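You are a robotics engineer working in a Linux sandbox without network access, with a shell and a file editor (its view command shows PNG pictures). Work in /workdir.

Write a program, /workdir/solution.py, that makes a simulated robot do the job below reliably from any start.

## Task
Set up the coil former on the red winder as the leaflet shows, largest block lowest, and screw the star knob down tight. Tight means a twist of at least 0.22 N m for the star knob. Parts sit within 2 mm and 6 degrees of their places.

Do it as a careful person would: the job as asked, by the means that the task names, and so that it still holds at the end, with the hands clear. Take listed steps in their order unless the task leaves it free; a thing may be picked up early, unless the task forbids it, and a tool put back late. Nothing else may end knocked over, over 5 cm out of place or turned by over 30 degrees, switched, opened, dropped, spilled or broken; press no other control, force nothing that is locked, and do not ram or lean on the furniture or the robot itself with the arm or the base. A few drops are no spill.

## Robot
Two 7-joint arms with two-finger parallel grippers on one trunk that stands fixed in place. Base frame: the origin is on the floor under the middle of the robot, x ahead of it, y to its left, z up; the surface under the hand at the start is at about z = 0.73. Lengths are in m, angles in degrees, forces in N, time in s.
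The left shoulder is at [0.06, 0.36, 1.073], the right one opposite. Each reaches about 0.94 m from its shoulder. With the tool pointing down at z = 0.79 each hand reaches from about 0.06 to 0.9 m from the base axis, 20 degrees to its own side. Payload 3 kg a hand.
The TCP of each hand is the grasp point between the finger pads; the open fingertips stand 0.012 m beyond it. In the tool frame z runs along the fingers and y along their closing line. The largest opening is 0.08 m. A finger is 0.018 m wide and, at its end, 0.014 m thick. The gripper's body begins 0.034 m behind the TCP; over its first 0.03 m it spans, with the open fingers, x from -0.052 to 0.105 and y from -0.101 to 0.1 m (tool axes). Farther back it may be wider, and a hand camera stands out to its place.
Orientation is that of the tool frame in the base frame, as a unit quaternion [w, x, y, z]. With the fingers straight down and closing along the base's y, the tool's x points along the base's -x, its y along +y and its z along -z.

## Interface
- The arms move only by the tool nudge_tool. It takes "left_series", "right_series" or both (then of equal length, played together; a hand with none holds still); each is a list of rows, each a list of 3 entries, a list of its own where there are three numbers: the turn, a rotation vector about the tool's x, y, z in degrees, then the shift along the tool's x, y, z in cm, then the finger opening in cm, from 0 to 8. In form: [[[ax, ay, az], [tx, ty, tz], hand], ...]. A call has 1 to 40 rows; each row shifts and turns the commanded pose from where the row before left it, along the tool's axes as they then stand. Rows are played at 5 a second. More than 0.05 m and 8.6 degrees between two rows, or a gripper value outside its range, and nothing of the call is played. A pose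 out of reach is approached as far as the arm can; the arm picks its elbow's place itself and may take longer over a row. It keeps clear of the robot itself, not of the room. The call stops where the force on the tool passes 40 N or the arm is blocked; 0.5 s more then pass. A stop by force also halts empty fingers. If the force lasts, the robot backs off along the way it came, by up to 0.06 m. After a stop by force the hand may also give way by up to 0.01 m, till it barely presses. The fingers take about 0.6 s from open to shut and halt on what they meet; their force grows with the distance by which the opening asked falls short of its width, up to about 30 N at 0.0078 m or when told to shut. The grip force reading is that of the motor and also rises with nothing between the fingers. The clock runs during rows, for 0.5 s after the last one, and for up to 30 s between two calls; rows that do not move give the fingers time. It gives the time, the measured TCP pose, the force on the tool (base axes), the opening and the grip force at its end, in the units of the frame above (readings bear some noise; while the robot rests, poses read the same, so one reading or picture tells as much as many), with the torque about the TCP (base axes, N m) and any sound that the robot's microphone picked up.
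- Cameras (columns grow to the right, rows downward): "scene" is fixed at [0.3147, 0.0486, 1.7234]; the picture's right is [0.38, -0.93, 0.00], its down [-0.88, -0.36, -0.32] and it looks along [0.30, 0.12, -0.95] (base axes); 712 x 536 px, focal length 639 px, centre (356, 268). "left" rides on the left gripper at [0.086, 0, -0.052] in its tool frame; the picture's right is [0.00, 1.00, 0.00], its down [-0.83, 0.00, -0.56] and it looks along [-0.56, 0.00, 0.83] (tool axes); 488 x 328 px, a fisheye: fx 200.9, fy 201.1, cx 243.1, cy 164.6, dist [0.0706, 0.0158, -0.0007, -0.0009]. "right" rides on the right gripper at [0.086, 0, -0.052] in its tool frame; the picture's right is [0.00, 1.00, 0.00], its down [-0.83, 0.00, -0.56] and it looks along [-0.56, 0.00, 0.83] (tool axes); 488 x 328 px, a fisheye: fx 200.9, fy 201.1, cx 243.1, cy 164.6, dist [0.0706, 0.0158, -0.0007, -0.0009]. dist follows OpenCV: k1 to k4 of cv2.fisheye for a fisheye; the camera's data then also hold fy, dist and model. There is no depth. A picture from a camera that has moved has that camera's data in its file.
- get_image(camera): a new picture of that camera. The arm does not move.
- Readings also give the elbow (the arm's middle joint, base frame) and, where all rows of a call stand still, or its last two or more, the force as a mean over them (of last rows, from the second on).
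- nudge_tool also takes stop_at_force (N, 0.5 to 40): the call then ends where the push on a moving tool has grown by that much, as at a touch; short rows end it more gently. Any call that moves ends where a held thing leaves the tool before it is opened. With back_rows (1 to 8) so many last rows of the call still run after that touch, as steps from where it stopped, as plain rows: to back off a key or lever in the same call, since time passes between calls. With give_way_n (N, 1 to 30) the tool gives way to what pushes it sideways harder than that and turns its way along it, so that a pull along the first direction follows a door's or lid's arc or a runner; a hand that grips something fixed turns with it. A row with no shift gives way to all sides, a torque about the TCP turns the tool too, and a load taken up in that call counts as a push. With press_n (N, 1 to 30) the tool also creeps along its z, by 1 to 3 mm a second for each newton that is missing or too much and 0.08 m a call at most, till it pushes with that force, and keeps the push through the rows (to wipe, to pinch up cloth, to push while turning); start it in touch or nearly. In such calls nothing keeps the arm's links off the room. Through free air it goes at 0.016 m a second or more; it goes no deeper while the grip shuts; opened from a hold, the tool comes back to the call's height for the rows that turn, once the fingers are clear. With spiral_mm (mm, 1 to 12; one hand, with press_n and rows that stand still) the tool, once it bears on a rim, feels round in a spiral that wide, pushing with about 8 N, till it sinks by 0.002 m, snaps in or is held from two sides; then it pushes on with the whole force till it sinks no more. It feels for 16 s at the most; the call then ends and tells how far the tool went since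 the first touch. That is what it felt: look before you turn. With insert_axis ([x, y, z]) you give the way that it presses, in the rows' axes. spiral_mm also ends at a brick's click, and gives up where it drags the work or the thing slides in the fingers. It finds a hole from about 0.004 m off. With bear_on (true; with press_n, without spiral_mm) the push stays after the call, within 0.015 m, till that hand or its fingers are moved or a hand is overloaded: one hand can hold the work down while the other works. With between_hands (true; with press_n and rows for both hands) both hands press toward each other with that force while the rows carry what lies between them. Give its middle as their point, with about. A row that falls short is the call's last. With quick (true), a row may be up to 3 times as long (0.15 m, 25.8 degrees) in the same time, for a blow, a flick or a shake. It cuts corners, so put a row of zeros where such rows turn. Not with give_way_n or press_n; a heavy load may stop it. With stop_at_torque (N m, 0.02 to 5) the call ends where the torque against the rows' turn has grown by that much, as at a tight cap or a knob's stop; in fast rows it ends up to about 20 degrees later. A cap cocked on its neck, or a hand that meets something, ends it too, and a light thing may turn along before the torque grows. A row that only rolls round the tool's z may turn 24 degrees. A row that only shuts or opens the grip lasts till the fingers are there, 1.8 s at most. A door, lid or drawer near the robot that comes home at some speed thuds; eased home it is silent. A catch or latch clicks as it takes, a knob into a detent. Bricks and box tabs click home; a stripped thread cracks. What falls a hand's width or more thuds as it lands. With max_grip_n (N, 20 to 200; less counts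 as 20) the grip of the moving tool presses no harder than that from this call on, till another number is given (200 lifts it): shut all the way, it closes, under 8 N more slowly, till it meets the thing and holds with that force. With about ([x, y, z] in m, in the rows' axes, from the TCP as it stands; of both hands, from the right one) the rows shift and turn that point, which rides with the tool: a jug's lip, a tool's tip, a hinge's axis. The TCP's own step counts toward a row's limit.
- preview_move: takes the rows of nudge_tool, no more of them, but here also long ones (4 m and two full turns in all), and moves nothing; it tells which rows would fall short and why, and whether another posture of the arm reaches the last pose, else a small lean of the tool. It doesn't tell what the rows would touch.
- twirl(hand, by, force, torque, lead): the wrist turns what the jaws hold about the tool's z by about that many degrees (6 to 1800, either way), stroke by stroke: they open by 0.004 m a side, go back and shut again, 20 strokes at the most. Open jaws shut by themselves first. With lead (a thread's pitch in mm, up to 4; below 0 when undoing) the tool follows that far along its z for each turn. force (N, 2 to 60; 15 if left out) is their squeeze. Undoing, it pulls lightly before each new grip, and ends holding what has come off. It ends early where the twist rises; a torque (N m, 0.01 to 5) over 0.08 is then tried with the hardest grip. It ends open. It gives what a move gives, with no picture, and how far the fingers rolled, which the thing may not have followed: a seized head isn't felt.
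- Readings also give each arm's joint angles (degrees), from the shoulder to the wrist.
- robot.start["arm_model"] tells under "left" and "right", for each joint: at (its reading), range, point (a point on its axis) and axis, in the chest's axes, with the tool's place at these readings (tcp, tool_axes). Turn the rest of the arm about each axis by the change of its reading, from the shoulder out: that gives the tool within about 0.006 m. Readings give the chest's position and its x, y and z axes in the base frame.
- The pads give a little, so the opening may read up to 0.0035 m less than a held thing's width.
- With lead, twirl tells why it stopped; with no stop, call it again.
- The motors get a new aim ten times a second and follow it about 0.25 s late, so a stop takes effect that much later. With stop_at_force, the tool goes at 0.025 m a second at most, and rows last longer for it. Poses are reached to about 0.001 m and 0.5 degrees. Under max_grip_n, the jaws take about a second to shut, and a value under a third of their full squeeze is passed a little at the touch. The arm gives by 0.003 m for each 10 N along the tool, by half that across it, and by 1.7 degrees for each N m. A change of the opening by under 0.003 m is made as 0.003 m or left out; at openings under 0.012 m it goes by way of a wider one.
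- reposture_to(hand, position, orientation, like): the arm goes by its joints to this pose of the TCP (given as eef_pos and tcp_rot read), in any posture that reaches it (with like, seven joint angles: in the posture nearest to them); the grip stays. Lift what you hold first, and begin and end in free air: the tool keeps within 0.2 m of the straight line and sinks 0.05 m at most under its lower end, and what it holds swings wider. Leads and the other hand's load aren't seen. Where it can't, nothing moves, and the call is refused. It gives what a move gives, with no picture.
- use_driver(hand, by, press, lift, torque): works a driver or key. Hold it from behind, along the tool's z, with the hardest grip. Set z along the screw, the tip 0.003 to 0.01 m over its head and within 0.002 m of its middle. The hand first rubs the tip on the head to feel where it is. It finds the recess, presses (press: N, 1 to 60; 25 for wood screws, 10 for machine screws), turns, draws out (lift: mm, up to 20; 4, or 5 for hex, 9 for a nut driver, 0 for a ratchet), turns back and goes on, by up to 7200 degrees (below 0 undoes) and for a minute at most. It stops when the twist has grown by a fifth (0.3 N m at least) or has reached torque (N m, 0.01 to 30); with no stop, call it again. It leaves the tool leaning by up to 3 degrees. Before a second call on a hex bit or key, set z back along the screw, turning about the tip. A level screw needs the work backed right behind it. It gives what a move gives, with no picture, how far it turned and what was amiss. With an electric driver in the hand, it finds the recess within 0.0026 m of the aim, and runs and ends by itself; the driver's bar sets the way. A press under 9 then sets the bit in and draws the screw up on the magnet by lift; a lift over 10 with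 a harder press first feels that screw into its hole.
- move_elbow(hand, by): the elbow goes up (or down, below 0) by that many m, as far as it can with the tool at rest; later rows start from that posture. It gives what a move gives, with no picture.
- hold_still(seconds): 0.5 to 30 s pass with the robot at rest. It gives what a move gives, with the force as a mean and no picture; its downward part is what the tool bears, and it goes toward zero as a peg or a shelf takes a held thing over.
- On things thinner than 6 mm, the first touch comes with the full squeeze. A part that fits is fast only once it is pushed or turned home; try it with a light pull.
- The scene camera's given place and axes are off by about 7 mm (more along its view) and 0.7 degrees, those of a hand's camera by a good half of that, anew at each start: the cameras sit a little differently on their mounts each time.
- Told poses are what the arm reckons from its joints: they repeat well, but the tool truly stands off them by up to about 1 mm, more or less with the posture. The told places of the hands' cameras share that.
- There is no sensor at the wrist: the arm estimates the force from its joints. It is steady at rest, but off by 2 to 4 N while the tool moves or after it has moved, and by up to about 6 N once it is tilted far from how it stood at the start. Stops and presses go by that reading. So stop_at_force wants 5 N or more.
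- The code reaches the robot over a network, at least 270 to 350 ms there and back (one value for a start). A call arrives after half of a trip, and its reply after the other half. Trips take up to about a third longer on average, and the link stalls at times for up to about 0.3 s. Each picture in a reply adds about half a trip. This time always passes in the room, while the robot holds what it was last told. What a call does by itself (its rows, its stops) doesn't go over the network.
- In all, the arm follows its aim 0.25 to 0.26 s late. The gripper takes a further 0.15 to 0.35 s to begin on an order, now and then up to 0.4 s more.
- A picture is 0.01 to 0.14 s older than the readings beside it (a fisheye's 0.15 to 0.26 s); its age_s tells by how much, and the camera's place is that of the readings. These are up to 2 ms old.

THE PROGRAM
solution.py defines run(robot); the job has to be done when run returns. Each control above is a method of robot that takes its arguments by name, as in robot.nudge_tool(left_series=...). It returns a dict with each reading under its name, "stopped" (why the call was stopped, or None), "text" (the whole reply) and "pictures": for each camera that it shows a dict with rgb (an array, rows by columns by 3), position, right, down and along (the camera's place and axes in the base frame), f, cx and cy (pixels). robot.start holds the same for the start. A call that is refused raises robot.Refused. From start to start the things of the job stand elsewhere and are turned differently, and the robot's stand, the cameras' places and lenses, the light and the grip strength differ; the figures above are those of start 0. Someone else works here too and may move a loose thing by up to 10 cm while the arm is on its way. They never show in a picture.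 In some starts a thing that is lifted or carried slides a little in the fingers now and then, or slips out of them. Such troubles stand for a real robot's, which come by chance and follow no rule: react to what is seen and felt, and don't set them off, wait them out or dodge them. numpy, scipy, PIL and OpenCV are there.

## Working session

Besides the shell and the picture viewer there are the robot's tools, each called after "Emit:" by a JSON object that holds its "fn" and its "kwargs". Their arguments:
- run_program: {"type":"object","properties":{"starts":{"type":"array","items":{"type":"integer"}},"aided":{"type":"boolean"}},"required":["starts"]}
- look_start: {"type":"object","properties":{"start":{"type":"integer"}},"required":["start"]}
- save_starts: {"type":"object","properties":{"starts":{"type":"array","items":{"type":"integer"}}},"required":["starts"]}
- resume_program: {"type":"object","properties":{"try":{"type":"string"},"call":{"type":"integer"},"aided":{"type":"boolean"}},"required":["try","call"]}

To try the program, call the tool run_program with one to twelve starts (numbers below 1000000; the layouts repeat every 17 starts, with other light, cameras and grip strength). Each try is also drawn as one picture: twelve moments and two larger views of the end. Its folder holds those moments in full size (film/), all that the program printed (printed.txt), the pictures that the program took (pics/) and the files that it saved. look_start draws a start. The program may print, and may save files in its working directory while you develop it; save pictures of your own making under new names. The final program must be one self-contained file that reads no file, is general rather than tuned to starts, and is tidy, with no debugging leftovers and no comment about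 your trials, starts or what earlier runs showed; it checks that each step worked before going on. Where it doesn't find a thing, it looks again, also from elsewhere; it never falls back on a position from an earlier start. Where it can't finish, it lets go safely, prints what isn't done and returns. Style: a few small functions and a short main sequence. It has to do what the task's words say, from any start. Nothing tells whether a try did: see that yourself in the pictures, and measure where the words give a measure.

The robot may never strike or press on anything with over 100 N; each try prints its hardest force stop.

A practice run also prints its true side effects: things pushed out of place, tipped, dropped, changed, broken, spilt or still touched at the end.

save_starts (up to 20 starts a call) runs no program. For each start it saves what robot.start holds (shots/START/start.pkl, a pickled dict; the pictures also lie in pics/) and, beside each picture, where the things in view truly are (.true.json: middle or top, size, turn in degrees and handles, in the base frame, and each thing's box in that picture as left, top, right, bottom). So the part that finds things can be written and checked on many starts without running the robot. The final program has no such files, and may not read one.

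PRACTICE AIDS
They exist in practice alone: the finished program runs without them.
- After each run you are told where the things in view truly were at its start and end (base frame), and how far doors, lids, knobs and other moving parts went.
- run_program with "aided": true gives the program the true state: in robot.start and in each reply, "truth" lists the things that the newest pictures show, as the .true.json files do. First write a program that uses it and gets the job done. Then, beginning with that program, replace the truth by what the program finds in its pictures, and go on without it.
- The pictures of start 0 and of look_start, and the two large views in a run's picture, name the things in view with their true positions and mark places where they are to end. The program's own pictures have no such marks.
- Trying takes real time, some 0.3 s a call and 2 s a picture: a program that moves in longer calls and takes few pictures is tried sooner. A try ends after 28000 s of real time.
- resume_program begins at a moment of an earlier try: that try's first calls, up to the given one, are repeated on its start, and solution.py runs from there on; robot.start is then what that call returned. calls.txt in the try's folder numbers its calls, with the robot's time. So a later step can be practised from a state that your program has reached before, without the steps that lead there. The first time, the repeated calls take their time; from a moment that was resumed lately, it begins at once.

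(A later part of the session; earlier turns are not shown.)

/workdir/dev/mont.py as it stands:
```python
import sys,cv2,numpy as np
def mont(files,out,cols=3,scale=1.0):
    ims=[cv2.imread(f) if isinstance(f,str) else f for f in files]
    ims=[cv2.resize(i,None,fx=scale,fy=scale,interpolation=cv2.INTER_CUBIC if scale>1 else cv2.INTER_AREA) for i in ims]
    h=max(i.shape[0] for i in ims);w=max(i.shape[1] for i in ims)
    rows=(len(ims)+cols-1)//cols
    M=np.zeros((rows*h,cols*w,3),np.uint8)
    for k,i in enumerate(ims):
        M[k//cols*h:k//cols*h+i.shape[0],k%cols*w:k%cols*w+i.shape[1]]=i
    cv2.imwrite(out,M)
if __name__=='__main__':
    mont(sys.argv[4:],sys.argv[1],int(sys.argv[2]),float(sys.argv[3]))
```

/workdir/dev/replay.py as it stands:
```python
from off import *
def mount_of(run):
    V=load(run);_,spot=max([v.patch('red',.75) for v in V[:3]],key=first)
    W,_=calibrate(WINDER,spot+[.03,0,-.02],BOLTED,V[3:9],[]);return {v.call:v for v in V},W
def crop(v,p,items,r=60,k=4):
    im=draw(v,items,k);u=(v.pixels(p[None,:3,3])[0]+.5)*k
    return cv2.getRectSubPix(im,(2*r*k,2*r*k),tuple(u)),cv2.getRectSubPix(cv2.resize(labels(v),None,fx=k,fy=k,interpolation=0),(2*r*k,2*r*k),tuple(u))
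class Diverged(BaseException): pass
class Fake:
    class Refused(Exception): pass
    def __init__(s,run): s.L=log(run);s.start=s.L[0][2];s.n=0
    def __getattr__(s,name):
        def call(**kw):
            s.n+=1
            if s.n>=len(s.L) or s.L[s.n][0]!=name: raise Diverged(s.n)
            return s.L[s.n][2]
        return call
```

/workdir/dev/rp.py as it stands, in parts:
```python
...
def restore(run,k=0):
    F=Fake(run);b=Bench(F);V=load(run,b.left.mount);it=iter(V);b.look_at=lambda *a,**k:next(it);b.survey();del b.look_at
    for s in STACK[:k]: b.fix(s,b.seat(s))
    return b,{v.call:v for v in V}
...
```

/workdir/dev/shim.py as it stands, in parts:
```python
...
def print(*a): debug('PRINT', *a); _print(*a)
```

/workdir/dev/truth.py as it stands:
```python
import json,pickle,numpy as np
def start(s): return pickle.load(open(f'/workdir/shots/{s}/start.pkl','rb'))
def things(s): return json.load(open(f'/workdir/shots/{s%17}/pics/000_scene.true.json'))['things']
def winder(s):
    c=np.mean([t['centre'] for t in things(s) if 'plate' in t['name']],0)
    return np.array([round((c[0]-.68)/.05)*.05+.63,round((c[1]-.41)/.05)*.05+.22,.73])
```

```bash
cd /workdir/dev; cat p4_plan.py
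```

```text
# ---------------------------------------------------------------- planning

Grip = namedtuple("Grip", "cost hand tool span opening slide")
LEANS = np.array([tool_at((0, 0, 0), 0, pitch, roll) for pitch in range(-24, 57) for roll in range(-40, 41, 2)])


def righting(load):
    """The tool's lean that holds the load most nearly upright, just over the table."""
    return LEANS[(LEANS[:, 2] @ load[:, 2] - LEANS[:, 2, 1] ** 2 / 5).argmax()]


def grip_styles(shape):
    """Ways to take hold, the plainest first: (cost, offset along the thing, yaw, pitch, roll)."""
    if shape is KNOB:
        holds = [(1 - yaw % 36 / 18, 0, yaw) for yaw in range(0, 360, 18)]  # best with a lobe against a pad
    else:
        skews = [0, 7, -7, 14, -14, 25, -25] + [35, -35, 45, -45] * (shape.width < 0.05)
        offsets = np.linspace(-1, 1, 7) * (shape.length - shape.width) / 2
        holds = [(60 * abs(offset) + (abs(skew) / 14) ** 1.3, offset, skew + half)
                 for offset, skew, half in product(offsets, skews, (0, 180))] + [(4, 0, 90), (4, 0, 270)]
    return sorted((cost + abs(pitch) / 16 + abs(roll) / 4, offset, yaw, pitch, roll) for cost, offset, yaw in holds
                  for pitch, roll in product(range(-32, 33, 8), range(-12, 13, 4)))


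def grip_pose(shape, place, table, offset, yaw, pitch, roll):
    """The tool's pose for a style of grip and the span it has to straddle; None if it wouldn't hold."""
    face = place @ shift(offset, 0, shape.top)
    if tilt_of(place) > OVERTURNED:
        middle = place @ (shift(z=0.005) if shape is KNOB else shift(offset))
        heading = np.degrees(np.arctan2(place[1, 2], place[0, 2]))
        face = frame(middle[:3, 3], (0, 0, heading + 90)) @ shift(z=0 if shape is KNOB else shape.width / 2 - 0.003)
    depth = (0.0115 if shape is KNOB else 0.0085) + shape.width / 2 * np.sin(np.radians(abs(roll)))
    tool = face @ tool_at([0, 0, -depth], yaw, pitch, roll) @ shift(z=-FINGERTIP)
    x, y, _ = placed(inv(tool) @ place, shape.hull).T
    y = y[abs(x) < 0.012]
    tool = tool @ shift(y=(y.min() + y.max()) / 2)
    floor = table + (0.0065 if placed(place, shape.hull)[:, 2].min() > table + 0.005 else 0.0008)
    lift = max(floor - placed(tool, hand_points(round(np.ptp(y) + 0.012, 3)))[:, 2].min(), 0)
    if lift < (0.0115 if shape is KNOB else 0.0085 - min(0.005, shape.top - 0.0005)) and np.ptp(y) < WIDEST - 0.0035:
        return shift(z=lift) @ tool, np.ptp(y)


def free_runs(bench, shape):
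    """For each level direction, the shifts that a thing can make before it runs into another."""
    hull, others = placed(bench.places[shape], shape.hull), bench.solids([shape])
    tight = min(gap(others, hull, rising=False), 0.002) - 0.0005
    return [list(takewhile(lambda slide: gap(others, hull + slide, rising=False) > tight,
                           np.outer(np.arange(0, 0.09, 0.005), [*direction, 0])))
            for direction in circle(1, corners=24)]


def slides_out(bench, shape):
    """The shortest level shifts after which a thing can be lifted straight up."""
    hull, others = placed(bench.places[shape], shape.hull), bench.solids([shape])
    roof = hull + [0, 0, 0.01]
    if gap(others, roof) > 0.002:
        return [np.zeros(3)]
    runs = [[slide for slide in run if gap(others, roof + slide) > 0.005] for run in free_runs(bench, shape)]
    return sorted((run[0] for run in runs if run), key=norm)


def plan_grip(bench, shape, hands):
    """The plainest grip that one of the hands can reach with room to spare, or None."""
    place, slides, best = bench.places[shape], slides_out(bench, shape), None
    others = [solid for solid in bench.solids([shape]) if gap([solid], place[None, :3, 3]) < 0.2]
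    for cost, *style in grip_styles(shape):
        if best and cost > best.cost:
            break
        tool, span = grip_pose(shape, place, bench.table, *style) or (None, 0)
        able = [hand for hand in hands if span and hand.reaches(tool)]
        if not able or tilt_of(tool @ DOWN) > OVERTURNED:
            continue
        load = inv(tool) @ place
        cost += max(tilt_of(righting(load) @ load) - 15, 0) / 5
        cost += sum(3 for bad in bench.tried_grips if apart(bad, tool) < 0.012 and abs(bad[:, 1] @ tool[:, 1]) > 0.96)
        for play in (0.02, 0.01, 0.005):
            opening = min(round(span + play, 3), WIDEST)
            body = placed(tool, hand_points(opening))
            room = gap(others, body)
            total = (cost + 2 * (able[0] is bench.right) + abs(able[0].wrist_turn(tool)) / 400
                     + 300 * max(0.009 - room, 0) + 0.01 / play - 0.5)
            if room > 0.0015 and not (best and total >= best.cost):
                best = next((Grip(total, able[0], tool, span, opening, slide) for slide in slides
                             if able[0].reaches(shift(*slide) @ tool)
                             and min(gap(others, body + slide * part) for part in (0.5, 1)) > 0.0015), best)
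    return best


def plan_drag(bench, shape):
    """For a thing too hemmed in to grip: a hand, its pose with shut fingertips on it, and the way out."""
    place, others, options = bench.places[shape], bench.solids([shape]), []
    hull, end = placed(place, shape.hull), (shape.length - shape.width) / 2
    ways = sorted(((gap(others, hull + run[-1]) + norm(run[-1]) / 4, run[-1]) for run in free_runs(bench, shape)),
                  key=first)[-6:]
    for hand, offset, yaw, pitch in product(bench.hands, (0, end, -end), range(0, 360, 30), (0, 16, -16, 32)):
        tool = tool_at([*(place @ shift(offset))[:2, 3], hull[:, 2].max()], yaw, pitch) @ shift(z=-FINGERTIP)
        for gain, way in ways:
            if hand.reaches(tool) and hand.reaches(shift(*way) @ tool):
                room = min(gap(others, placed(tool, hand_points(0)) + way * part) for part in (0, 0.5, 1))
                merit = gain + 3 * min(room, 0.01) - abs(offset) / 4 - abs(pitch) / 4000 + hand.side / 200
                options += [(merit, hand, tool, way)] * int(room > 0.002)
    if not options:
        raise Setback(f"there is no room to get at the {shape.name}")
    return max(options, key=first)[1:]


def plan_rest(bench, hand, shape):
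    """The tool's pose for laying the held thing on bare mat, in easy reach of the left hand."""
    patch, options = np.c_[np.r_[circle(0.04), circle(0.08)], np.zeros(24)], []
    under, lean = np.r_[hand_points(WIDEST), placed(hand.load, shape.hull)], righting(hand.load)
    lean = shift(z=0.002 - placed(lean, under)[:, 2].min()) @ lean
    for x, y in product(np.arange(0.42, 0.64, 0.03), np.arange(-0.1, 0.5, 0.03)):
        spot = np.array([x, y, bench.table])
        bare = max(view.share("mat", spot + patch) for view in bench.overviews)
        room = min(gap(bench.solids([shape]), spot[None]), 0.14)
        for turn in range(-150, 181, 30):
            tool = frame(spot, (0, 0, hand.coordinates(hand.tool)[3] + turn)) @ lean
            if hand.reaches(tool) and bench.left.reaches(tool_at(spot - [0, 0, 0.05], -60)):
                clear = min(gap(bench.solids([shape]), placed(tool, under)), 0.04)
                options.append((bare + 10 * room + 30 * clear - apart(tool, hand.tool) / 4 - abs(turn) / 1000, tool))
    return max(options, key=first)[1]


def plan_threading(bench, shape):
    """The left tool's pose with its load seated, and how far short of that the hand has to stop.

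    None if the thing has to be gripped anew first.
    """
    hand, seat = bench.left, bench.seat(shape)
    level = inv(hand.load)
    turns = [-yaw_of(level @ DOWN)] if shape is KNOB else [0, 180]
    tool = min((seat @ spin(z=turn) @ level for turn in turns), key=lambda t: abs(hand.wrist_turn(t)))
    body = placed(tool, hand_points(round(shape.width + 0.012, 3)))
    short = next(z for z in np.arange(0, 0.2, 0.001) if gap(bench.solids([shape]), body + [0, 0, z]) > 0.0025)
    aside, lean = norm((level @ shift(z=0.008))[:2, 3]), tilt_of(level @ DOWN)
    plain = aside < 0.004 and lean < 4 if shape is KNOB else aside < 0.012 and lean < 28
    return (tool, short) if plain and short < 0.028 and hand.reaches(tool) else None
```

```bash
cd /workdir/dev; cat p5_steps.py; cat build.sh; cat drops.py
```

```text
# ------------------------------------------------------------------- steps

def confirm(bench, shape, views):
    """Refines a thing's place from close views."""
    score, pose = bench.locate(shape, bench.places[shape], LYING, views)
    debug("confirm", shape.name, score, pose)
    if score < SURE - 0.15 * (tilt_of(pose) > 5):
        raise Setback(f"the {shape.name} is no longer where it was")
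    if tilt_of(pose) < OVERTURNED:
        bench.places[shape] = pose
    bench.review(views)


def calibrate_on(bench, hand, shape):
    spot = bench.places[shape][:3, 3]
    _, support = calibrate(shape, spot, LYING, bench.look_round(hand, spot), bench.solids(bench.loose))
    debug("calibrated", support, _, hand.mount)
    hand.calibrated = support > SURE
    if not hand.calibrated:
        hand.mount[:] = STILL


def drag_clear(bench, shape):
    hand, tool, way = plan_drag(bench, shape)
    debug("drag", hand.name, hand.coordinates(tool), way)
    bench.call_in(hand)
    hand.opening = 0
    bench.travel(hand, tool)
    hand.move(shift(z=0.03) @ tool, 0.5)
    hand.glide(tool, stop_at_force=6)
    hand.press([STILL] * 5 + [frame(way @ tool[:3, :3] / 20)] * 20)
    bench.travel(hand, hand.tool)


def approach(bench, shape, hands):
    """Plans a grip and takes the open hand over it."""
    if shape not in bench.places:
        raise Setback(f"the {shape.name} has been moved")
    bench.last_seen[shape] = bench.places[shape][:3, 3]
    grip = plan_grip(bench, shape, hands)
    if not grip:
        drag_clear(bench, shape)
        raise Setback(f"there was no room to grip the {shape.name}")
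    debug("grip", grip.hand.name, grip.cost, grip.hand.coordinates(grip.tool), grip.opening, grip.slide)
    if not grip.hand.calibrated:
        calibrate_on(bench, grip.hand, shape)
    bench.call_in(grip.hand)
    grip.hand.opening = grip.opening
    bench.travel(grip.hand, grip.tool)
    return grip


def measure_load(bench, hand, shape):
    """Sees how the thing sits in the fingers, which may have squared it or let it slide."""
    views, across = [hand.look()], hand.load[:3, :2].T
    side = across[abs(across[:, 1]).argmax()]
    squaring = np.degrees(np.arcsin(np.cross(side * np.sign(side[1]), [0, 1, 0]))) * [1, 0, shape is not KNOB]
    squared = frame((0, 0, 0.008), squaring) @ shift(z=-0.008) @ hand.load
    score, pose = max((bench.locate(shape, hand.tool @ load, HELD, views, tries)
                       for load, tries in ((hand.load, 4), (squared, 20))), key=first)
    debug("load", score, inv(hand.tool @ DOWN) @ pose, "was", DOWN @ hand.load, hand.reading("width"))
    if score < SURE - 0.12 or not hand.holding:
        raise Setback(f"the {shape.name} is not properly in the hand")
    hand.load = inv(hand.tool) @ pose


def pick_up(bench, shape):
    """Grips the thing and lifts it; returns whether the left hand has it the right way up."""
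    hand = approach(bench, shape, bench.hands).hand
    confirm(bench, shape, [hand.look()])
    grip = approach(bench, shape, [hand])
    hand.move(shift(z=0.03) @ grip.tool, 0.6, within=0.0015)
    bench.review([hand.look()])
    if shape not in bench.places:
        raise Setback(f"the {shape.name} has been moved")
    bench.tried_grips.append(grip.tool)
    if hand.glide(grip.tool, stop_at_force=8) and apart(hand.tool, grip.tool) > 0.005:
        raise Setback(f"the fingers met something on their way to the {shape.name}")
    hand.set_fingers(0)
    if not 0.01 < hand.reading("width") < grip.span + 0.004:
        raise Setback(f"the fingers missed the {shape.name}")
    hand.load = inv(hand.tool) @ bench.places.pop(shape)
    if grip.slide.any():
        hand.move(frame(grip.slide + [0, 0, 0.001]) @ hand.tool, stop_at_force=12)
    hand.move(shift(z=0.04) @ hand.tool, 0.25)
    bench.tried_grips.clear()
    bench.travel(hand, hand.tool)
    if tilt_of(hand.tool @ hand.load) > OVERTURNED:
        return False
    measure_load(bench, hand, shape)
    return hand is bench.left


def let_go(bench, hand, by=0.02):
    """Opens the fingers and draws the hand straight up."""
    hand.load = None
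    hand.set_fingers(hand.reading("width") + by)
    bench.travel(hand, hand.tool)


def lay_down(bench, hand, shape):
    """Lays the held thing on a clear part of the mat, as upright as the hand can."""
    tool = plan_rest(bench, hand, shape)
    debug("rest", hand.coordinates(tool), tool @ hand.load)
    bench.travel(hand, tool)
    hand.move(shift(z=0.03) @ tool, 0.5)
    hand.glide(tool, stop_at_force=8)
    if hand.holding and tilt_of(pose := hand.tool @ hand.load) < 30:
        bench.places[shape] = frame([*pose[:2, 3], bench.table - shape.bottom], (0, 0, yaw_of(pose)))
    let_go(bench, hand, WIDEST)


def free_hands(bench, shape):
    for hand in bench.hands:
        if hand.opening == 0:
            for _ in range(3):
                with suppress(Setback):
                    if hand.holding:
                        lay_down(bench, hand, shape)
            with suppress(Setback):
                if hand.opening == 0:
                    let_go(bench, hand)
            bench.last_seen[shape] = hand.tool[:3, 3]


def thread(bench, shape):
    """Feels the held thing onto the stud and pins; returns whether it went on."""
    hand, seat = bench.left, bench.seat(shape)
    entry = bench.table + STUD_TOP - (seat[2, 3] + shape.bottom)
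    for turn, spiral in ((0, 2), (1.2, 3), (-1.2, 4)):
        plan = hand.holding and plan_threading(bench, shape)
        if plan:
            bench.travel(hand, plan[0])
            measure_load(bench, hand, shape)
            plan = plan_threading(bench, shape)
        if not plan:
            break
        tool, short = seat @ spin(z=turn) @ inv(seat) @ plan[0], plan[1]
        hand.move(shift(z=max(entry + 0.005, short and short + SPIRAL_TRAVEL)) @ tool, 0.3, within=0.001)
        hand.press([STILL] * 5, spiral_mm=spiral)
        sunk = entry - (hand.tool - tool)[2, 3]
        debug("threaded", sunk * 1000, "short", short * 1000, "entry", entry * 1000, inv(tool) @ hand.tool, hand.reply.get('the left tool went since the first touch'))
        if sunk > 0.002 + (0 if shape is KNOB else STUD_TOP - PIN_TOP):
            return True
    return False


def put_on(bench, shape):
    """Brings a thing onto the stud; returns False if it has to be gripped anew for that."""
    bench.find(shape)
    place = bench.places[shape]
    if (bench.on_stud(place) and tilt_of(place) < 10) or (pick_up(bench, shape) and thread(bench, shape)):
        bench.fix(shape, bench.seat(shape))
    return shape not in bench.loose


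def is_seated(bench, shape):
    """Looks whether a thing lies in its seat; one that isn't on the stud counts as loose again."""
    seat = bench.seat(shape)
    views = [bench.look_at(bench.left, seat[:3, 3], turn, 10) for turn in (-35, 55)]
    bench.loose.append(shape)
    bench.last_seen[shape] = bench.places.pop(shape)[:3, 3]
    turns = range(0, 72, 6) if shape is KNOB else [0]
    guesses = np.array([seat @ frame((0, 0, z), (0, 0, turn)) for z in np.arange(0, 0.07, 0.001) for turn in turns])
    guess = guesses[match(shape, guesses, bench.sights(shape, views, seat[2, 3])).argmax()]
    score, pose = bench.locate(shape, guess, THREADED, views)
    debug("seat", shape.name, score, inv(seat) @ pose)
    if score > SURE - 0.06:
        bench.fix(shape, pose)
    return shape not in bench.loose and apart(pose, seat) < 0.002


def tamp(bench, shape):
    """Presses lightly with the fingertips on both ends of a part that hangs on the pins."""
    hand, seat = bench.left, bench.seat(shape)
    hand.opening = 0.014
    for end in (0.032, -0.032):
        tool = seat @ shift(end, 0, shape.top + FINGERTIP) @ DOWN
        bench.travel(hand, tool)
        hand.glide(tool, 0.05, stop_at_force=6)


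def stack(bench, shape):
    """Puts a part on the winder; returns whether it lies on the one before."""
    if shape not in bench.loose:
        tamp(bench, shape)
    elif put_on(bench, shape):
        let_go(bench, bench.left)
    return shape not in bench.loose and is_seated(bench, shape)


def reach_knob(bench):
    """Takes the open fingers round the knob on the stud."""
    hand = bench.left
    grips = [grip_pose(KNOB, bench.places[KNOB], bench.table, 0, yaw, 0, 0) for yaw in range(18, 360, 36)]
    tool, span = min(grips, key=lambda grip: abs(hand.wrist_turn(grip[0])))
    tool = tool_at(tool[:3, 3], yaw_of(tool @ DOWN))
    hand.opening = span + 0.02
    bench.travel(hand, tool)
    hand.move(tool, stop_at_force=8)


def run_down(bench):
    """Spins the knob down its thread until the twist rises."""
    hand = bench.left
    for _ in range(4):
        if hand.order(hand.robot.twirl, hand=hand.name, by=900, force=15, torque=AIM_NM, lead=THREAD_MM):
            break
    debug("twirl", _, hand.tool, hand.reply.get("fingers rolled"))
    let_go(bench, hand)


def feel_twist(hand):
    """Turns the knob on a little with the hardest grip; returns the twist that ends on letting go."""
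    hand.set_fingers(0)
    hand.play([spin(z=1)] * 3)
    twist = hand.reading("moment")[2]
    debug("snug", twist, hand.reading("width"), hand.reading("gripper_force"))
    hand.set_fingers(KNOB.width + 0.015)
    twist -= hand.reading("moment")[2]
    hand.play([spin(z=-2), STILL])
    return twist


def screw_tight(bench, knob):
    """Screws the knob down; returns whether it is felt to be tight and seen to sit."""
    if knob in bench.loose and not put_on(bench, knob):
        return False
    if not bench.left.holding:
        reach_knob(bench)
    run_down(bench)
    if not is_seated(bench, knob):
        return False
    reach_knob(bench)
    twist = np.mean([feel_twist(bench.left) for _ in range(6)][2:])
    print(f"The star knob takes a twist of {twist:.2f} N m.")
    return is_seated(bench, knob) and twist > TIGHT_NM + 0.08


def persist(bench, step, shape):
    """Repeats a step until it has worked, freeing the hands in between."""
    for _ in range(12):
        try:
            if step(bench, shape):
                return
        except Setback as setback:
            print(f"Trying again: {setback}.")
            if shape in bench.loose:
                bench.places.pop(shape, None)
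        free_hands(bench, shape)
    raise Unfinished(f"the {shape.name} could not be {'screwed tight' if shape is KNOB else 'seated'}")


def run(robot):
    bench, shape = Bench(robot), STACK[0]
    try:
        bench.survey()
        for shape in (*STACK, KNOB):
            persist(bench, screw_tight if shape is KNOB else stack, shape)
    except (Unfinished, Setback) as trouble:
        missing = [thing.name for thing in (*STACK, KNOB) if thing in bench.loose]
        print(f"Not done: {trouble}. Not on the winder: {', '.join(missing) or 'nothing'}.")
        free_hands(bench, shape)
    with suppress(Setback):
        bench.call_in(None)
#!/bin/bash
# dev build: with logging;  "build.sh final": tidy file without debug lines
cd /workdir/dev
if [ "$1" = final ]; then cat p[1-9]_*.py | grep -v '^ *debug(' > ../solution.py; else cat p[1-9]_*.py $1 shim.py > ../solution.py; fi
python3 -m py_compile ../solution.py && wc -l ../solution.py
python3 lint.py


# ---- recovery test: opens the fingers at a random moment of the carry
_rng = np.random.default_rng(); _left = {}
_glide = Hand.glide
_persist = persist
_cur = [None]
def persist(bench, step, shape):
    _cur[0] = shape; _left[shape] = _rng.uniform(0.03, 0.42) if _rng.random() < (1 if shape is KNOB else .6) else 99
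    _persist(bench, step, shape)
def _g(self, goal, pace=1.0, **options):
    d = apart(self.tool, goal); s = _cur[0]
    if self.holding and not options:
        over = norm(goal[:2, 3] - self.tool[:2, 3]) < .01 and goal[2, 3] < self.tool[2, 3] - .01 and goal[2, 3] > .87
        if _left[s] < d or (over and _left[s] < .1):
            a, b = self.coordinates(self.tool), self.coordinates(goal); c = a + (b - a) * (_left[s] / d % 1); _left[s] = 99
            _glide(self, tool_at(c[:3], *c[3:]), pace)
            self.set_fingers(self.reading("width") + .008); self.set_fingers(0); self.load = None
            print("DROP", s.name, c[:3].round(2))
            self.reply = dict(self.reply, stopped="test drop"); return True
        _left[s] -= d
    return _glide(self, goal, pace, **options)
Hand.glide = _g
```

```bash
cd /workdir; ls runs | tail -20; cat runs/022_start25/printed.txt; cat runs/022_start25/debug.txt | cut -c1-230
```

```text
017_start21
017_start23
017_start26
017_start29
018_start44
019_start49
020_start17
020_start18
020_start19
020_start20
020_start23
020_start25
021_start17
021_start23
022_start17
022_start18
022_start19
022_start20
022_start22
022_start25
DROP first divider [0.69 0.46 0.84]
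Trying again: test drop.
Trying again: the second divider is no longer where it was.
DROP second divider [0.69 0.46 0.81]
Trying again: test drop.
Trying again: the fingers missed the second divider.
Trying again: the fingers missed the second divider.
Trying again: the fingers missed the second divider.
Trying again: the fingers met something on their way to the second divider.
Trying again: the fingers met something on their way to the second divider.
Trying again: the fingers met something on their way to the second divider.
Trying again: the fingers met something on their way to the second divider.
Trying again: the fingers met something on their way to the second divider.
Trying again: the fingers met something on their way to the second divider.
Trying again: the fingers met something on their way to the second divider.
Not done: the second divider could not be seated. Not on the winder: second divider, small block, cheek plate, star knob.
calls 243 real 481 cpu 92
19 grip left 0.2 [0.585 0.343 0.749 33 0.005 -0.036] 0.064 [0 0 0]
21 confirm large block 0.941 (584.9 341.8 736.6 y-147.2 t0.0)
21 grip left 0.2 [0.585 0.342 0.749 32.8 -0.008 -0.041] 0.064 [0 0 0]
28 load 0.823 (0.8 0.1 -12.0 y179.9 t0.4) was (0.6 -0.4 -12.1 y179.8 t0.1) 0.0435
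30 load 0.83 (1.1 0.0 -12.1 y179.7 t0.5) was (0.8 0.1 -12.0 y179.9 t0.4) 0.0435
32 threaded 51.7 short 23 entry 74 (0.6 0.5 -22.3 y0.5 t0.1) None
38 seat large block 0.829 (-0.3 0.2 0.2 y-0.4 t1.3)
38 grip left 0.636 [0.689 0.46 0.75 -90.3 -0.046 -0.175] 0.068 [0 0 0]
40 confirm first divider 0.859 (688.5 459.6 744.3 y-90.0 t0.2)
40 grip left 0.536 [0.688 0.46 0.75 -90 -0.056 -0.188] 0.078 [0 0 0]
48 PRINT DROP first divider [0.69 0.46 0.84]
48 PRINT Trying again: test drop.
56 likeliest first divider 0.912 (778.8 452.4 744.1 y-86.2 t0.1)
56 grip left 0.121 [0.779 0.452 0.75 -86.2 -0.019 -0.077] 0.078 [0 0 0]
58 confirm first divider 0.844 (778.7 452.4 744.1 y-86.3 t0.1)
58 grip left 0.121 [0.779 0.452 0.75 -86.3 -0.014 -0.093] 0.078 [0 0 0]
65 load 0.816 (-0.4 -0.2 -6.1 y-0.1 t0.4) was (0.1 -0.3 -6.8 y0.3 t0.2) 0.0571
67 load 0.819 (-0.7 -0.1 -5.9 y-0.1 t0.1) was (-0.4 -0.2 -6.1 y-0.1 t0.4) 0.0571
69 threaded 38.7 short 19 entry 58 (0.0 0.5 -19.3 y0.2 t0.2) None
75 seat first divider 0.84 (-0.1 0.2 0.2 y-0.7 t0.7)
75 grip left 0.218 [0.647 -0.013 0.749 -165 -0.008 -0.02] 0.056 [0 0 0]
77 confirm medium block 0.944 (647.1 -13.1 736.8 y-165.2 t0.0)
77 grip left 0.219 [0.647 -0.013 0.749 -165 0.007 -0.022] 0.056 [0 0 0]
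84 load 0.86 (0.4 0.2 -11.8 y0.3 t0.4) was (0.3 0.1 -12.1 y0.2 t0.2) 0.0354
86 load 0.796 (-0.0 -0.2 -12.3 y0.0 t0.7) was (0.4 0.2 -11.8 y0.3 t0.4) 0.0354
88 threaded 51.1 short 3 entry 54 (0.2 0.3 -2.9 y0.1 t0.1) None
94 seat medium block 0.844 (-0.5 -0.1 0.0 y-0.3 t1.2)
94 grip left 0.121 [0.779 0.453 0.75 -86.1 -0.058 -0.14] 0.078 [0 0 0]
96 confirm second divider 0.161 (776.9 450.1 744.2 y-82.7 t0.1)
96 PRINT Trying again: the second divider is no longer where it was.
102 likeliest second divider 0.898 (687.1 460.2 744.4 y-90.1 t0.2)
102 grip left 0.135 [0.687 0.46 0.75 -90.1 0.075 -0.147] 0.078 [0 0 0]
104 confirm second divider 0.855 (687.1 459.6 744.4 y-90.1 t0.2)
104 grip left 0.135 [0.687 0.46 0.75 -90.1 0.062 -0.158] 0.078 [0 0 0]
112 PRINT DROP second divider [0.69 0.46 0.81]
112 PRINT Trying again: test drop.
120 likeliest second divider 0.888 (653.6 460.3 738.7 y-89.9 t14.7)
120 grip left 2.14 [0.653 0.46 0.747 -89.9 0.266 -6.72] 0.078 [0 0 0]
122 confirm second divider 0.856 (653.7 460.1 738.6 y-90.0 t14.7)
122 grip left 2.14 [0.653 0.46 0.747 -90 0.374 -6.71] 0.078 [0 0 0]
125    t=315.7 nudge_tool: stopped in row 2 (left hand): the force on the tool changed by as much as was asked; the commanded pose now li 
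126 PRINT Trying again: the fingers missed the second divider.
134 likeliest second divider 0.879 (643.4 459.7 734.2 y-90.4 t6.1)
134 grip left 0.835 [0.643 0.448 0.747 -90.4 0.342 -6.12] 0.078 [0 0 0]
136 confirm second divider 0.854 (643.3 459.6 734.1 y-90.5 t6.1)
136 grip left 0.835 [0.643 0.448 0.747 -90.5 0.372 -6.14] 0.078 [0 0 0]
139    t=349.1 nudge_tool: stopped in row 2 (left hand): the force on the tool changed by as much as was asked; the commanded pose now li 
140 PRINT Trying again: the fingers missed the second divider.
148 likeliest second divider 0.866 (643.5 459.8 734.3 y-90.5 t6.6)
148 grip left 0.841 [0.643 0.471 0.747 -90.5 0.211 -6.56] 0.078 [0 0 0]
150 confirm second divider 0.853 (643.5 459.8 734.3 y-90.4 t6.6)
150 grip left 0.84 [0.643 0.471 0.747 -90.4 0.246 -6.57] 0.078 [0 0 0]
153    t=382.5 nudge_tool: stopped in row 2 (left hand): the force on the tool changed by as much as was asked; the commanded pose now li 
154 PRINT Trying again: the fingers missed the second divider.
162 likeliest second divider 0.853 (643.5 459.9 734.6 y-90.5 t8.5)
162 grip left 3.25 [0.643 0.495 0.745 -90.5 0.505 -4.45] 0.078 [0 0 0]
164 confirm second divider 0.873 (643.1 459.8 734.6 y-90.4 t8.5)
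164 grip left 3.25 [0.643 0.495 0.745 -90.4 0.49 -4.47] 0.078 [0 0 0]
167    t=415.8 nudge_tool: stopped in row 1 (left hand): the force on the tool changed by as much as was asked; the commanded pose now li 
167 PRINT Trying again: the fingers met something on their way to the second divider.
174 likeliest second divider 0.878 (643.5 459.8 734.2 y-90.3 t6.9)
174 grip left 3.17 [0.644 0.46 0.743 -104 2.08 1.44] 0.08 [0 0 0]
176 confirm second divider 0.852 (643.0 459.5 734.0 y-90.4 t6.9)
176 grip left 2.53 [0.643 0.436 0.744 -90.4 0.462 -2.9] 0.078 [0 0 0]
180    t=447.5 nudge_tool: stopped in row 1 (left hand): the force on the tool changed by as much as was asked; the commanded pose now li 
180 PRINT Trying again: the fingers met something on their way to the second divider.
187 likeliest second divider 0.886 (643.2 459.7 734.3 y-90.5 t8.5)
187 grip left 3.54 [0.643 0.483 0.742 -90.5 0.317 -0.522] 0.078 [0 0 0]
189 confirm second divider 0.872 (643.1 459.8 734.3 y-90.4 t8.5)
189 grip left 3.54 [0.643 0.483 0.742 -90.4 0.366 -0.522] 0.078 [0 0 0]
192    t=477.1 nudge_tool: stopped in row 1 (left hand): the force on the tool changed by as much as was asked; the commanded pose now li 
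192 PRINT Trying again: the fingers met something on their way to the second divider.
199 likeliest second divider 0.881 (643.4 459.8 734.2 y-90.5 t8.1)
199 grip left 3.68 [0.643 0.462 0.743 -105 -5.76 0.114] 0.08 [0 0 0]
201 confirm second divider 0.87 (643.2 459.5 734.1 y-90.4 t8.2)
201 grip left 3.68 [0.643 0.461 0.743 -105 -5.67 0.123] 0.08 [0 0 0]
204    t=506.2 nudge_tool: stopped in row 1 (left hand): the force on the tool changed by as much as was asked; the commanded pose now li 
204 PRINT Trying again: the fingers met something on their way to the second divider.
211 likeliest second divider 0.884 (643.4 459.8 734.1 y-90.4 t9.1)
211 grip left 4.2 [0.643 0.46 0.742 -65.7 -3.59 -0.322] 0.08 [0 0 0]
213 confirm second divider 0.914 (643.2 459.7 734.0 y-90.6 t9.1)
213 grip left 4.2 [0.643 0.46 0.742 -65.9 -3.57 -0.332] 0.08 [0 0 0]
216    t=534.6 nudge_tool: stopped in row 1 (left hand): the force on the tool changed by as much as was asked; the commanded pose now li 
216 PRINT Trying again: the fingers met something on their way to the second divider.
223 likeliest second divider 0.884 (643.4 459.8 734.5 y-90.4 t8.7)
223 grip left 4.73 [0.643 0.423 0.743 -89.2 8 -0.755] 0.078 [0 0 0]
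225 confirm second divider 0.887 (643.2 459.9 734.4 y-90.5 t8.7)
225 grip left 5.02 [0.643 0.448 0.742 -115 3.76 0.165] 0.08 [0 0 0]
229    t=569.4 nudge_tool: stopped in row 1 (left hand): the force on the tool changed by as much as was asked; the commanded pose now li 
229 PRINT Trying again: the fingers met something on their way to the second divider.
236 likeliest second divider 0.875 (643.6 459.9 734.3 y-90.6 t7.1)
236 grip left 4.4 [0.644 0.447 0.745 -64.9 5.17 -2.55] 0.08 [0 0 0]
238 confirm second divider 0.896 (643.2 459.7 734.2 y-90.6 t7.1)
238 grip left 4.4 [0.644 0.447 0.745 -64.8 5.17 -2.57] 0.08 [0 0 0]
241    t=598.1 nudge_tool: stopped in row 1 (left hand): the force on the tool passed its limit at 40 N (the readings are from after the  
241 PRINT Trying again: the fingers met something on their way to the second divider.
241 PRINT Not done: the second divider could not be seated. Not on the winder: second divider, small block, cheek plate, star knob.
243 PRINT calls 243 real 481 cpu 92
```

```bash
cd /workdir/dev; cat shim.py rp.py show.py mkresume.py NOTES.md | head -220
```

```text
# ---- development logging
import pickle as _pickle, time as _time, traceback as _tb
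_run = run
class _Log:
    def __init__(s, r): s.r = r; s.start = r.start; s.Refused = r.Refused; s.f = open('log2.pkl', 'wb'); s.n = 0; s.put(('start', {}, r.start))
    def put(s, x): _pickle.dump(x, s.f); s.f.flush()
    def __getattr__(s, name):
        def call(**kw):
            s.n += 1; _N[0] = s.n
            try: out = getattr(s.r, name)(**kw)
            except s.Refused as e:
                s.put((name, kw, str(e))); print('REFUSED', name, e); raise
            s.put((name, kw, out))
            if out.get('stopped') or out.get('sound'): debug(f'   t={out.get("time")} {name}:', (out.get('stopped') or '')[:110], out.get('sound') or '')
            return out
        return call
def run(robot):
    t = _time.time(); log = _Log(robot)
    try: _run(log)
    except Exception: print(_tb.format_exc())
    print('calls', log.n, 'real', round(_time.time() - t), 'cpu', round(_time.process_time()))

def debug(*a):
    def f(x):
        if isinstance(x, np.ndarray) and x.shape == (4, 4): return f"({x[0,3]*1000:.1f} {x[1,3]*1000:.1f} {x[2,3]*1000:.1f} y{yaw_of(x):.1f} t{tilt_of(x):.1f})"
        if isinstance(x, np.ndarray): return '[' + ' '.join(f'{v:.3g}' for v in x.round(3)) + ']'
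        return f'{x:.3g}' if isinstance(x, (float, np.floating)) else str(x)
    with open('debug.txt', 'a') as o: o.write(f'{_N[0]} ' + ' '.join(map(f, a)) + '\n')
_N = [0]
_print = print
def print(*a): debug('PRINT', *a); _print(*a)
"""bench of a run after its survey, and its views by call"""
from replay import *
def restore(run,k=0):
    F=Fake(run);b=Bench(F);V=load(run,b.left.mount);it=iter(V);b.look_at=lambda *a,**k:next(it);b.survey();del b.look_at
    for s in STACK[:k]: b.fix(s,b.seat(s))
    return b,{v.call:v for v in V}
def after(V,c,n=3): return [v for k,v in V.items() if k>c][:n]
def sheet(vs,items=(),f='m1.png'): cv2.imwrite(f,np.vstack([np.hstack([draw(v,items,1) for v in vs]),np.hstack([labels(v) for v in vs])]))
import sys
from off import *
L=log(sys.argv[1])
for i in range(int(sys.argv[2]),min(int(sys.argv[3])+1,len(L))):
    n,kw,r=L[i];h='right' if 'right_series' in kw else 'left'
    if n=='get_image' or isinstance(r,str): print(i,n,r if isinstance(r,str) else '');continue
    rows=kw.get(h+'_series',[]);t=tp(r,h)
    print(i,n[:5],h[0],len(rows),np.sum([x[1] for x in rows],0) if rows else '',{k:v for k,v in kw.items() if 'series' not in k and k!='insert_axis'} or '',r['time'],sp(t@DOWN),'F',r[h+'_contact_force'],'M',r[h+'_moment'],r[h+'_width'],(r['stopped'] or '')[:int(sys.argv[4]) if len(sys.argv)>4 else 60])
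"""mkresume.py run k [code]: dev override that restores the bench with k parts stacked"""
from replay import *
F=Fake(sys.argv[1]);k=int(sys.argv[2]);b=Bench(F);V=load(sys.argv[1],b.left.mount);it=iter(V);b.look_at=lambda *a,**k:next(it);b.survey()
open('resume.py','w').write(f'''

def _restore(self):
    N = {{s.name: s for s in [WINDER, LEAFLET, KNOB, *STACK]}}
    self.left.mount[:] = {b.left.mount.tolist()}; self.left.calibrated = True; self.table = {float(b.table)}
    self.places = {{N[n]: np.array(p) for n, p in { {s.name:p.tolist() for s,p in b.places.items()} }.items()}}
    for s in STACK[:{k}]: self.loose.remove(s); self.places[s] = self.seat(s)
    self.overviews = [self.look_at(self.left, LOOKOUTS[1], 55, 15, 0.27)]
Bench.survey = _restore
_stack = stack
def stack(bench, shape):
    if shape in bench.loose: _stack(bench, shape)
''')
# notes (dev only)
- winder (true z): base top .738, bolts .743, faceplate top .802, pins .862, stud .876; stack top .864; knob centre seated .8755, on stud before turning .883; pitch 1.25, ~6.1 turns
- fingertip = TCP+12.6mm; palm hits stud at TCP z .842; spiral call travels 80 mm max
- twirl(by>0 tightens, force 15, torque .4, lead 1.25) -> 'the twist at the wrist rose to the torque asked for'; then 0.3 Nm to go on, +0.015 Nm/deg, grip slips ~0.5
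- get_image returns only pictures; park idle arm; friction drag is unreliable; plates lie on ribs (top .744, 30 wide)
```

```bash
cd /workdir; ls runs/022_start25 runs/022_start25/pics | head -120 | tr '\n' ' '; cd dev; python3 show.py 022_start25 123 126 200;  python3 show.py 022_start25 137 140 200; python3 show.py 022_start25 165 167 200; python3 show.py 022_start25 238 243 400; cat replay.py off.py
```

```text
runs/022_start25: calls.txt debug.txt film film.png log2.pkl pics printed.txt solution.py  runs/022_start25/pics: 000_left.json 000_left.png 000_right.json 000_right.png 000_scene.json 000_scene.png 003_left.json 003_left.png 006_left.json 006_left.png 009_left.json 009_left.png 012_left.json 012_left.png 014_left.json 014_left.png 017_left.json 017_left.png 019_left.json 019_left.png 022_left.json 022_left.png 024_left.json 024_left.png 027_left.json 027_left.png 029_left.json 029_left.png 036_left.json 036_left.png 039_left.json 039_left.png 047_left.json 047_left.png 049_left.json 049_left.png 052_left.json 052_left.png 054_left.json 054_left.png 067_left.json 067_left.png 070_left.json 070_left.png 072_left.json 072_left.png 075_left.json 075_left.png 077_left.json 077_left.png 083_left.json 083_left.png 086_left.json 086_left.png 093_left.json 093_left.png 095_left.json 095_left.png 098_left.json 098_left.png 100_left.json 100_left.png 106_left.json 106_left.png 108_left.json 108_left.png 115_left.json 115_left.png 117_left.json 117_left.png 120_left.json 120_left.png 122_left.json 122_left.png 124_left.json 124_left.png 126_left.json 126_left.png 129_left.json 129_left.png 131_left.json 131_left.png 142_left.json 142_left.png 144_left.json 144_left.png 147_left.json 147_left.png 149_left.json 149_left.png 151_left.json 151_left.png 158_left.json 158_left.png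 160_left.json 160_left.png 162_left.json 162_left.png 165_left.json 165_left.png 167_left.json 167_left.png 173_left.json 173_left.png 176_left.json 176_left.png 178_left.json 178_left.png 180_left.json 123 nudge l 7 [-0.16 -1.72 14.69]  312.8 [652.8 459.6 776.9] yaw -90.2 tilt 6.6 F [-1.1, 0.6, -0.1] M [-0.04, 0.08, -0.11] 0.078 
124 get_image 
125 nudge l 2 [ 0.04 -0.28  2.95] {'stop_at_force': 8} 315.7 [653.9 459.6 751.1] yaw -89.7 tilt 6.5 F [-1.8, 2.0, -0.5] M [-0.34, 0.23, 0.07] 0.078 stopped in row 2 (left hand): the force on the tool changed by as much as was asked; the commanded pose now lies on the row's line, as far along as the tool got
126 nudge l 4 [0. 0. 0.]  318.3 [654.  459.6 751.1] yaw -89.6 tilt 6.8 F [-1.7, -0.3, 0.2] M [0.05, 0.17, 0.0] 0.0 
137 nudge l 7 [-0.13 -1.61 14.58]  346.1 [642.5 447.9 777.3] yaw -90.8 tilt 6.3 F [-0.1, -0.5, 0.3] M [0.1, 0.36, 0.04] 0.0774 
138 get_image 
139 nudge l 2 [-0.03 -0.32  3.03] {'stop_at_force': 8} 349.1 [642.  448.3 751. ] yaw -90.2 tilt 6.6 F [-1.6, -0.1, 3.7] M [-0.07, 0.13, 0.07] 0.0774 stopped in row 2 (left hand): the force on the tool changed by as much as was asked; the commanded pose now lies on the row's line, as far along as the tool got
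140 nudge l 4 [0. 0. 0.]  351.4 [642.8 448.4 750.9] yaw -90.2 tilt 6.6 F [-1.8, -0.2, 2.2] M [-0.07, -0.05, 0.02] 0.0 
165 nudge l 7 [-0.22 -1.14 14.79]  413.1 [644.1 494.5 775.7] yaw -90.4 tilt 4.6 F [-1.9, 0.4, 1.7] M [-0.11, -0.06, 0.14] 0.0783 
166 get_image 
167 nudge l 2 [-0.   -0.34  3.01] {'stop_at_force': 8} 415.8 [643.  493.9 752.6] yaw -90.4 tilt 4.6 F [-0.3, 1.5, 0.4] M [0.02, 0.22, 0.16] 0.0783 stopped in row 1 (left hand): the force on the tool changed by as much as was asked; the commanded pose now lies on the row's line, as far along as the tool got
238 get_image 
239 nudge l 7 [-1.28 -0.68 14.8 ]  595.5 [643.5 447.4 774.7] yaw -64.8 tilt 5.9 F [-0.9, 1.1, -1.0] M [0.03, 0.16, -0.04] 0.08 
240 get_image 
241 nudge l 2 [-0.36 -0.13  2.95] {'stop_at_force': 8} 598.1 [644.  447.1 754.9] yaw -64.8 tilt 6.0 F [-1.0, -0.3, 0.3] M [-0.01, 0.14, -0.03] 0.08 stopped in row 1 (left hand): the force on the tool passed its limit at 40 N (the readings are from after the stop); the commanded pose is now the measured one
242 nudge l 9 [  1.56   0.81 -16.84]  600.7 [644.6 446.8 923.5] yaw -64.8 tilt 6.0 F [-0.8, 0.0, -0.5] M [-0.03, 0.14, -0.05] 0.08 
243 nudge l 10 [ 26.18 -12.02 -11.87]  603.6 [ 350.3  499.6 1050.4] yaw 0.2 tilt 0.2 F [-2.6, -1.9, -0.3] M [0.15, -0.19, -0.13] 0.08 
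from off import *
def mount_of(run):
    V=load(run);_,spot=max([v.patch('red',.75) for v in V[:3]],key=first)
    W,_=calibrate(WINDER,spot+[.03,0,-.02],BOLTED,V[3:9],[]);return {v.call:v for v in V},W
def crop(v,p,items,r=60,k=4):
    im=draw(v,items,k);u=(v.pixels(p[None,:3,3])[0]+.5)*k
    return cv2.getRectSubPix(im,(2*r*k,2*r*k),tuple(u)),cv2.getRectSubPix(cv2.resize(labels(v),None,fx=k,fy=k,interpolation=0),(2*r*k,2*r*k),tuple(u))
class Diverged(BaseException): pass
class Fake:
    class Refused(Exception): pass
    def __init__(s,run): s.L=log(run);s.start=s.L[0][2];s.n=0
    def __getattr__(s,name):
        def call(**kw):
            s.n+=1
            if s.n>=len(s.L) or s.L[s.n][0]!=name: raise Diverged(s.n)
            return s.L[s.n][2]
        return call
import sys,pickle,time,glob,os
sys.path.insert(0,'/workdir/dev')
for f in sorted(glob.glob('/workdir/dev/p[0-9]_*.py')): exec(compile(open(f).read(),f,'exec'))
from truth import start,things,winder
from mont import mont
np.set_printoptions(precision=2,suppress=True,linewidth=170)
def tp(s,h):
    w,x,y,z=s[h+'_tcp_rot'];return frame(s[h+'_eef_pos'],Rotation.from_quat([x,y,z,w]).as_rotvec(degrees=True))
def log(run):
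    f=open(glob.glob(f'/workdir/runs/{run}/log2.pkl')[-1],'rb');out=[]
    while True:
        try: out.append(pickle.load(f))
        except EOFError: return out
def load(run,mount=None):
    mount=np.eye(4) if mount is None else mount
    if os.path.exists(f'/workdir/runs/{run}/log.pkl'):
        return [View(r['pictures']['left'],mount,tp(s,'left'),s['left_width']) for s,r in pickle.load(open(f'/workdir/runs/{run}/log.pkl','rb')) if 'left' in r['pictures']]
    out=[]
    for i,(n,kw,r) in enumerate(log(run)):
        if n=='get_image':
            h=kw['camera']
            if h!='scene': out.append(View(r['pictures'][h],mount if h=='left' else np.eye(4),tp(s,h),s[h+'_width']));out[-1].call=i
        elif isinstance(r,dict): s=r
    return out
def true_scene(s):
    """true poses of layout s"""
    T={}
    for n,kw,r in log(f'01[12]_start{s%17+17}'):
        for t in r.get('truth',[]): T.setdefault((t['name'],t['name'][0]=='d' and t['centre'][0]>winder(s)[0]),t)
    out={WINDER:frame(winder(s),(0,0,-90))}
    for (n,far),t in T.items():
        p=frame(t['centre'],(0,0,t['yaw']))
        if n=='leaflet': out[LEAFLET]=p@spin(x=60)
        else: out[{'la':STACK[0],'di':STACK[3 if far else 1],'me':STACK[2],'sm':STACK[4],'ch':STACK[5],'st':KNOB}[n[:2]]]=p
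    return out
COL={'mat':(0,90,0),'pale':(255,255,255),'black':(120,0,120),'red':(0,0,255),'brown':(30,70,140),'wood':(0,220,255)}
def labels(v):
    im=np.zeros(v.rgb.shape,np.uint8)
    for k,c in COL.items(): im[v.masks[k]]=c
    im[v.masks['pale']&v.masks['black']]=(150,150,150)
    return im
def raw(v): return v.rgb[...,::-1].clip(0,255).astype(np.uint8)
def draw(v,items,k=2,solids=()):
    im=cv2.resize(raw(v),None,fx=k,fy=k,interpolation=cv2.INTER_CUBIC)
    for sh,p in items:
        if p is None: continue
        l,f,a,w,vg=find_edges(v,sh,p,solids,.0005)
        for u,g,n,ww in zip(v.pixels(placed(p,l)),f,a,w):
            cv2.circle(im,tuple(((u+.5)*k).astype(int)),1 if k>2 else 0,(0,255,0) if abs((u-g)@n)<1.2 and ww>0 else (255,0,255),-1)
    return im
def sp(p): return 'None' if p is None else f"{(p[:3,3]*1000).round(1)} yaw {yaw_of(p):.1f} tilt {tilt_of(p):.1f}"
```

```bash
cd /workdir/dev; cat > t33.py <<'E'
from rp import *
b,V=restore('022_start25',3)
vs=[V[k] for k in V if 127<k<140]
print([v.call for v in vs], b.table)
cv2.imwrite('m1.png',np.vstack([np.hstack([cv2.resize(raw(v),None,fx=1.6,fy=1.6,interpolation=cv2.INTER_CUBIC) for v in p]) for p in (vs[:2],[vs[2],vs[-1]])]))
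E
python3 t33.py
```

```text
[130, 132, 134, 136, 138] 0.7282053900035894
```

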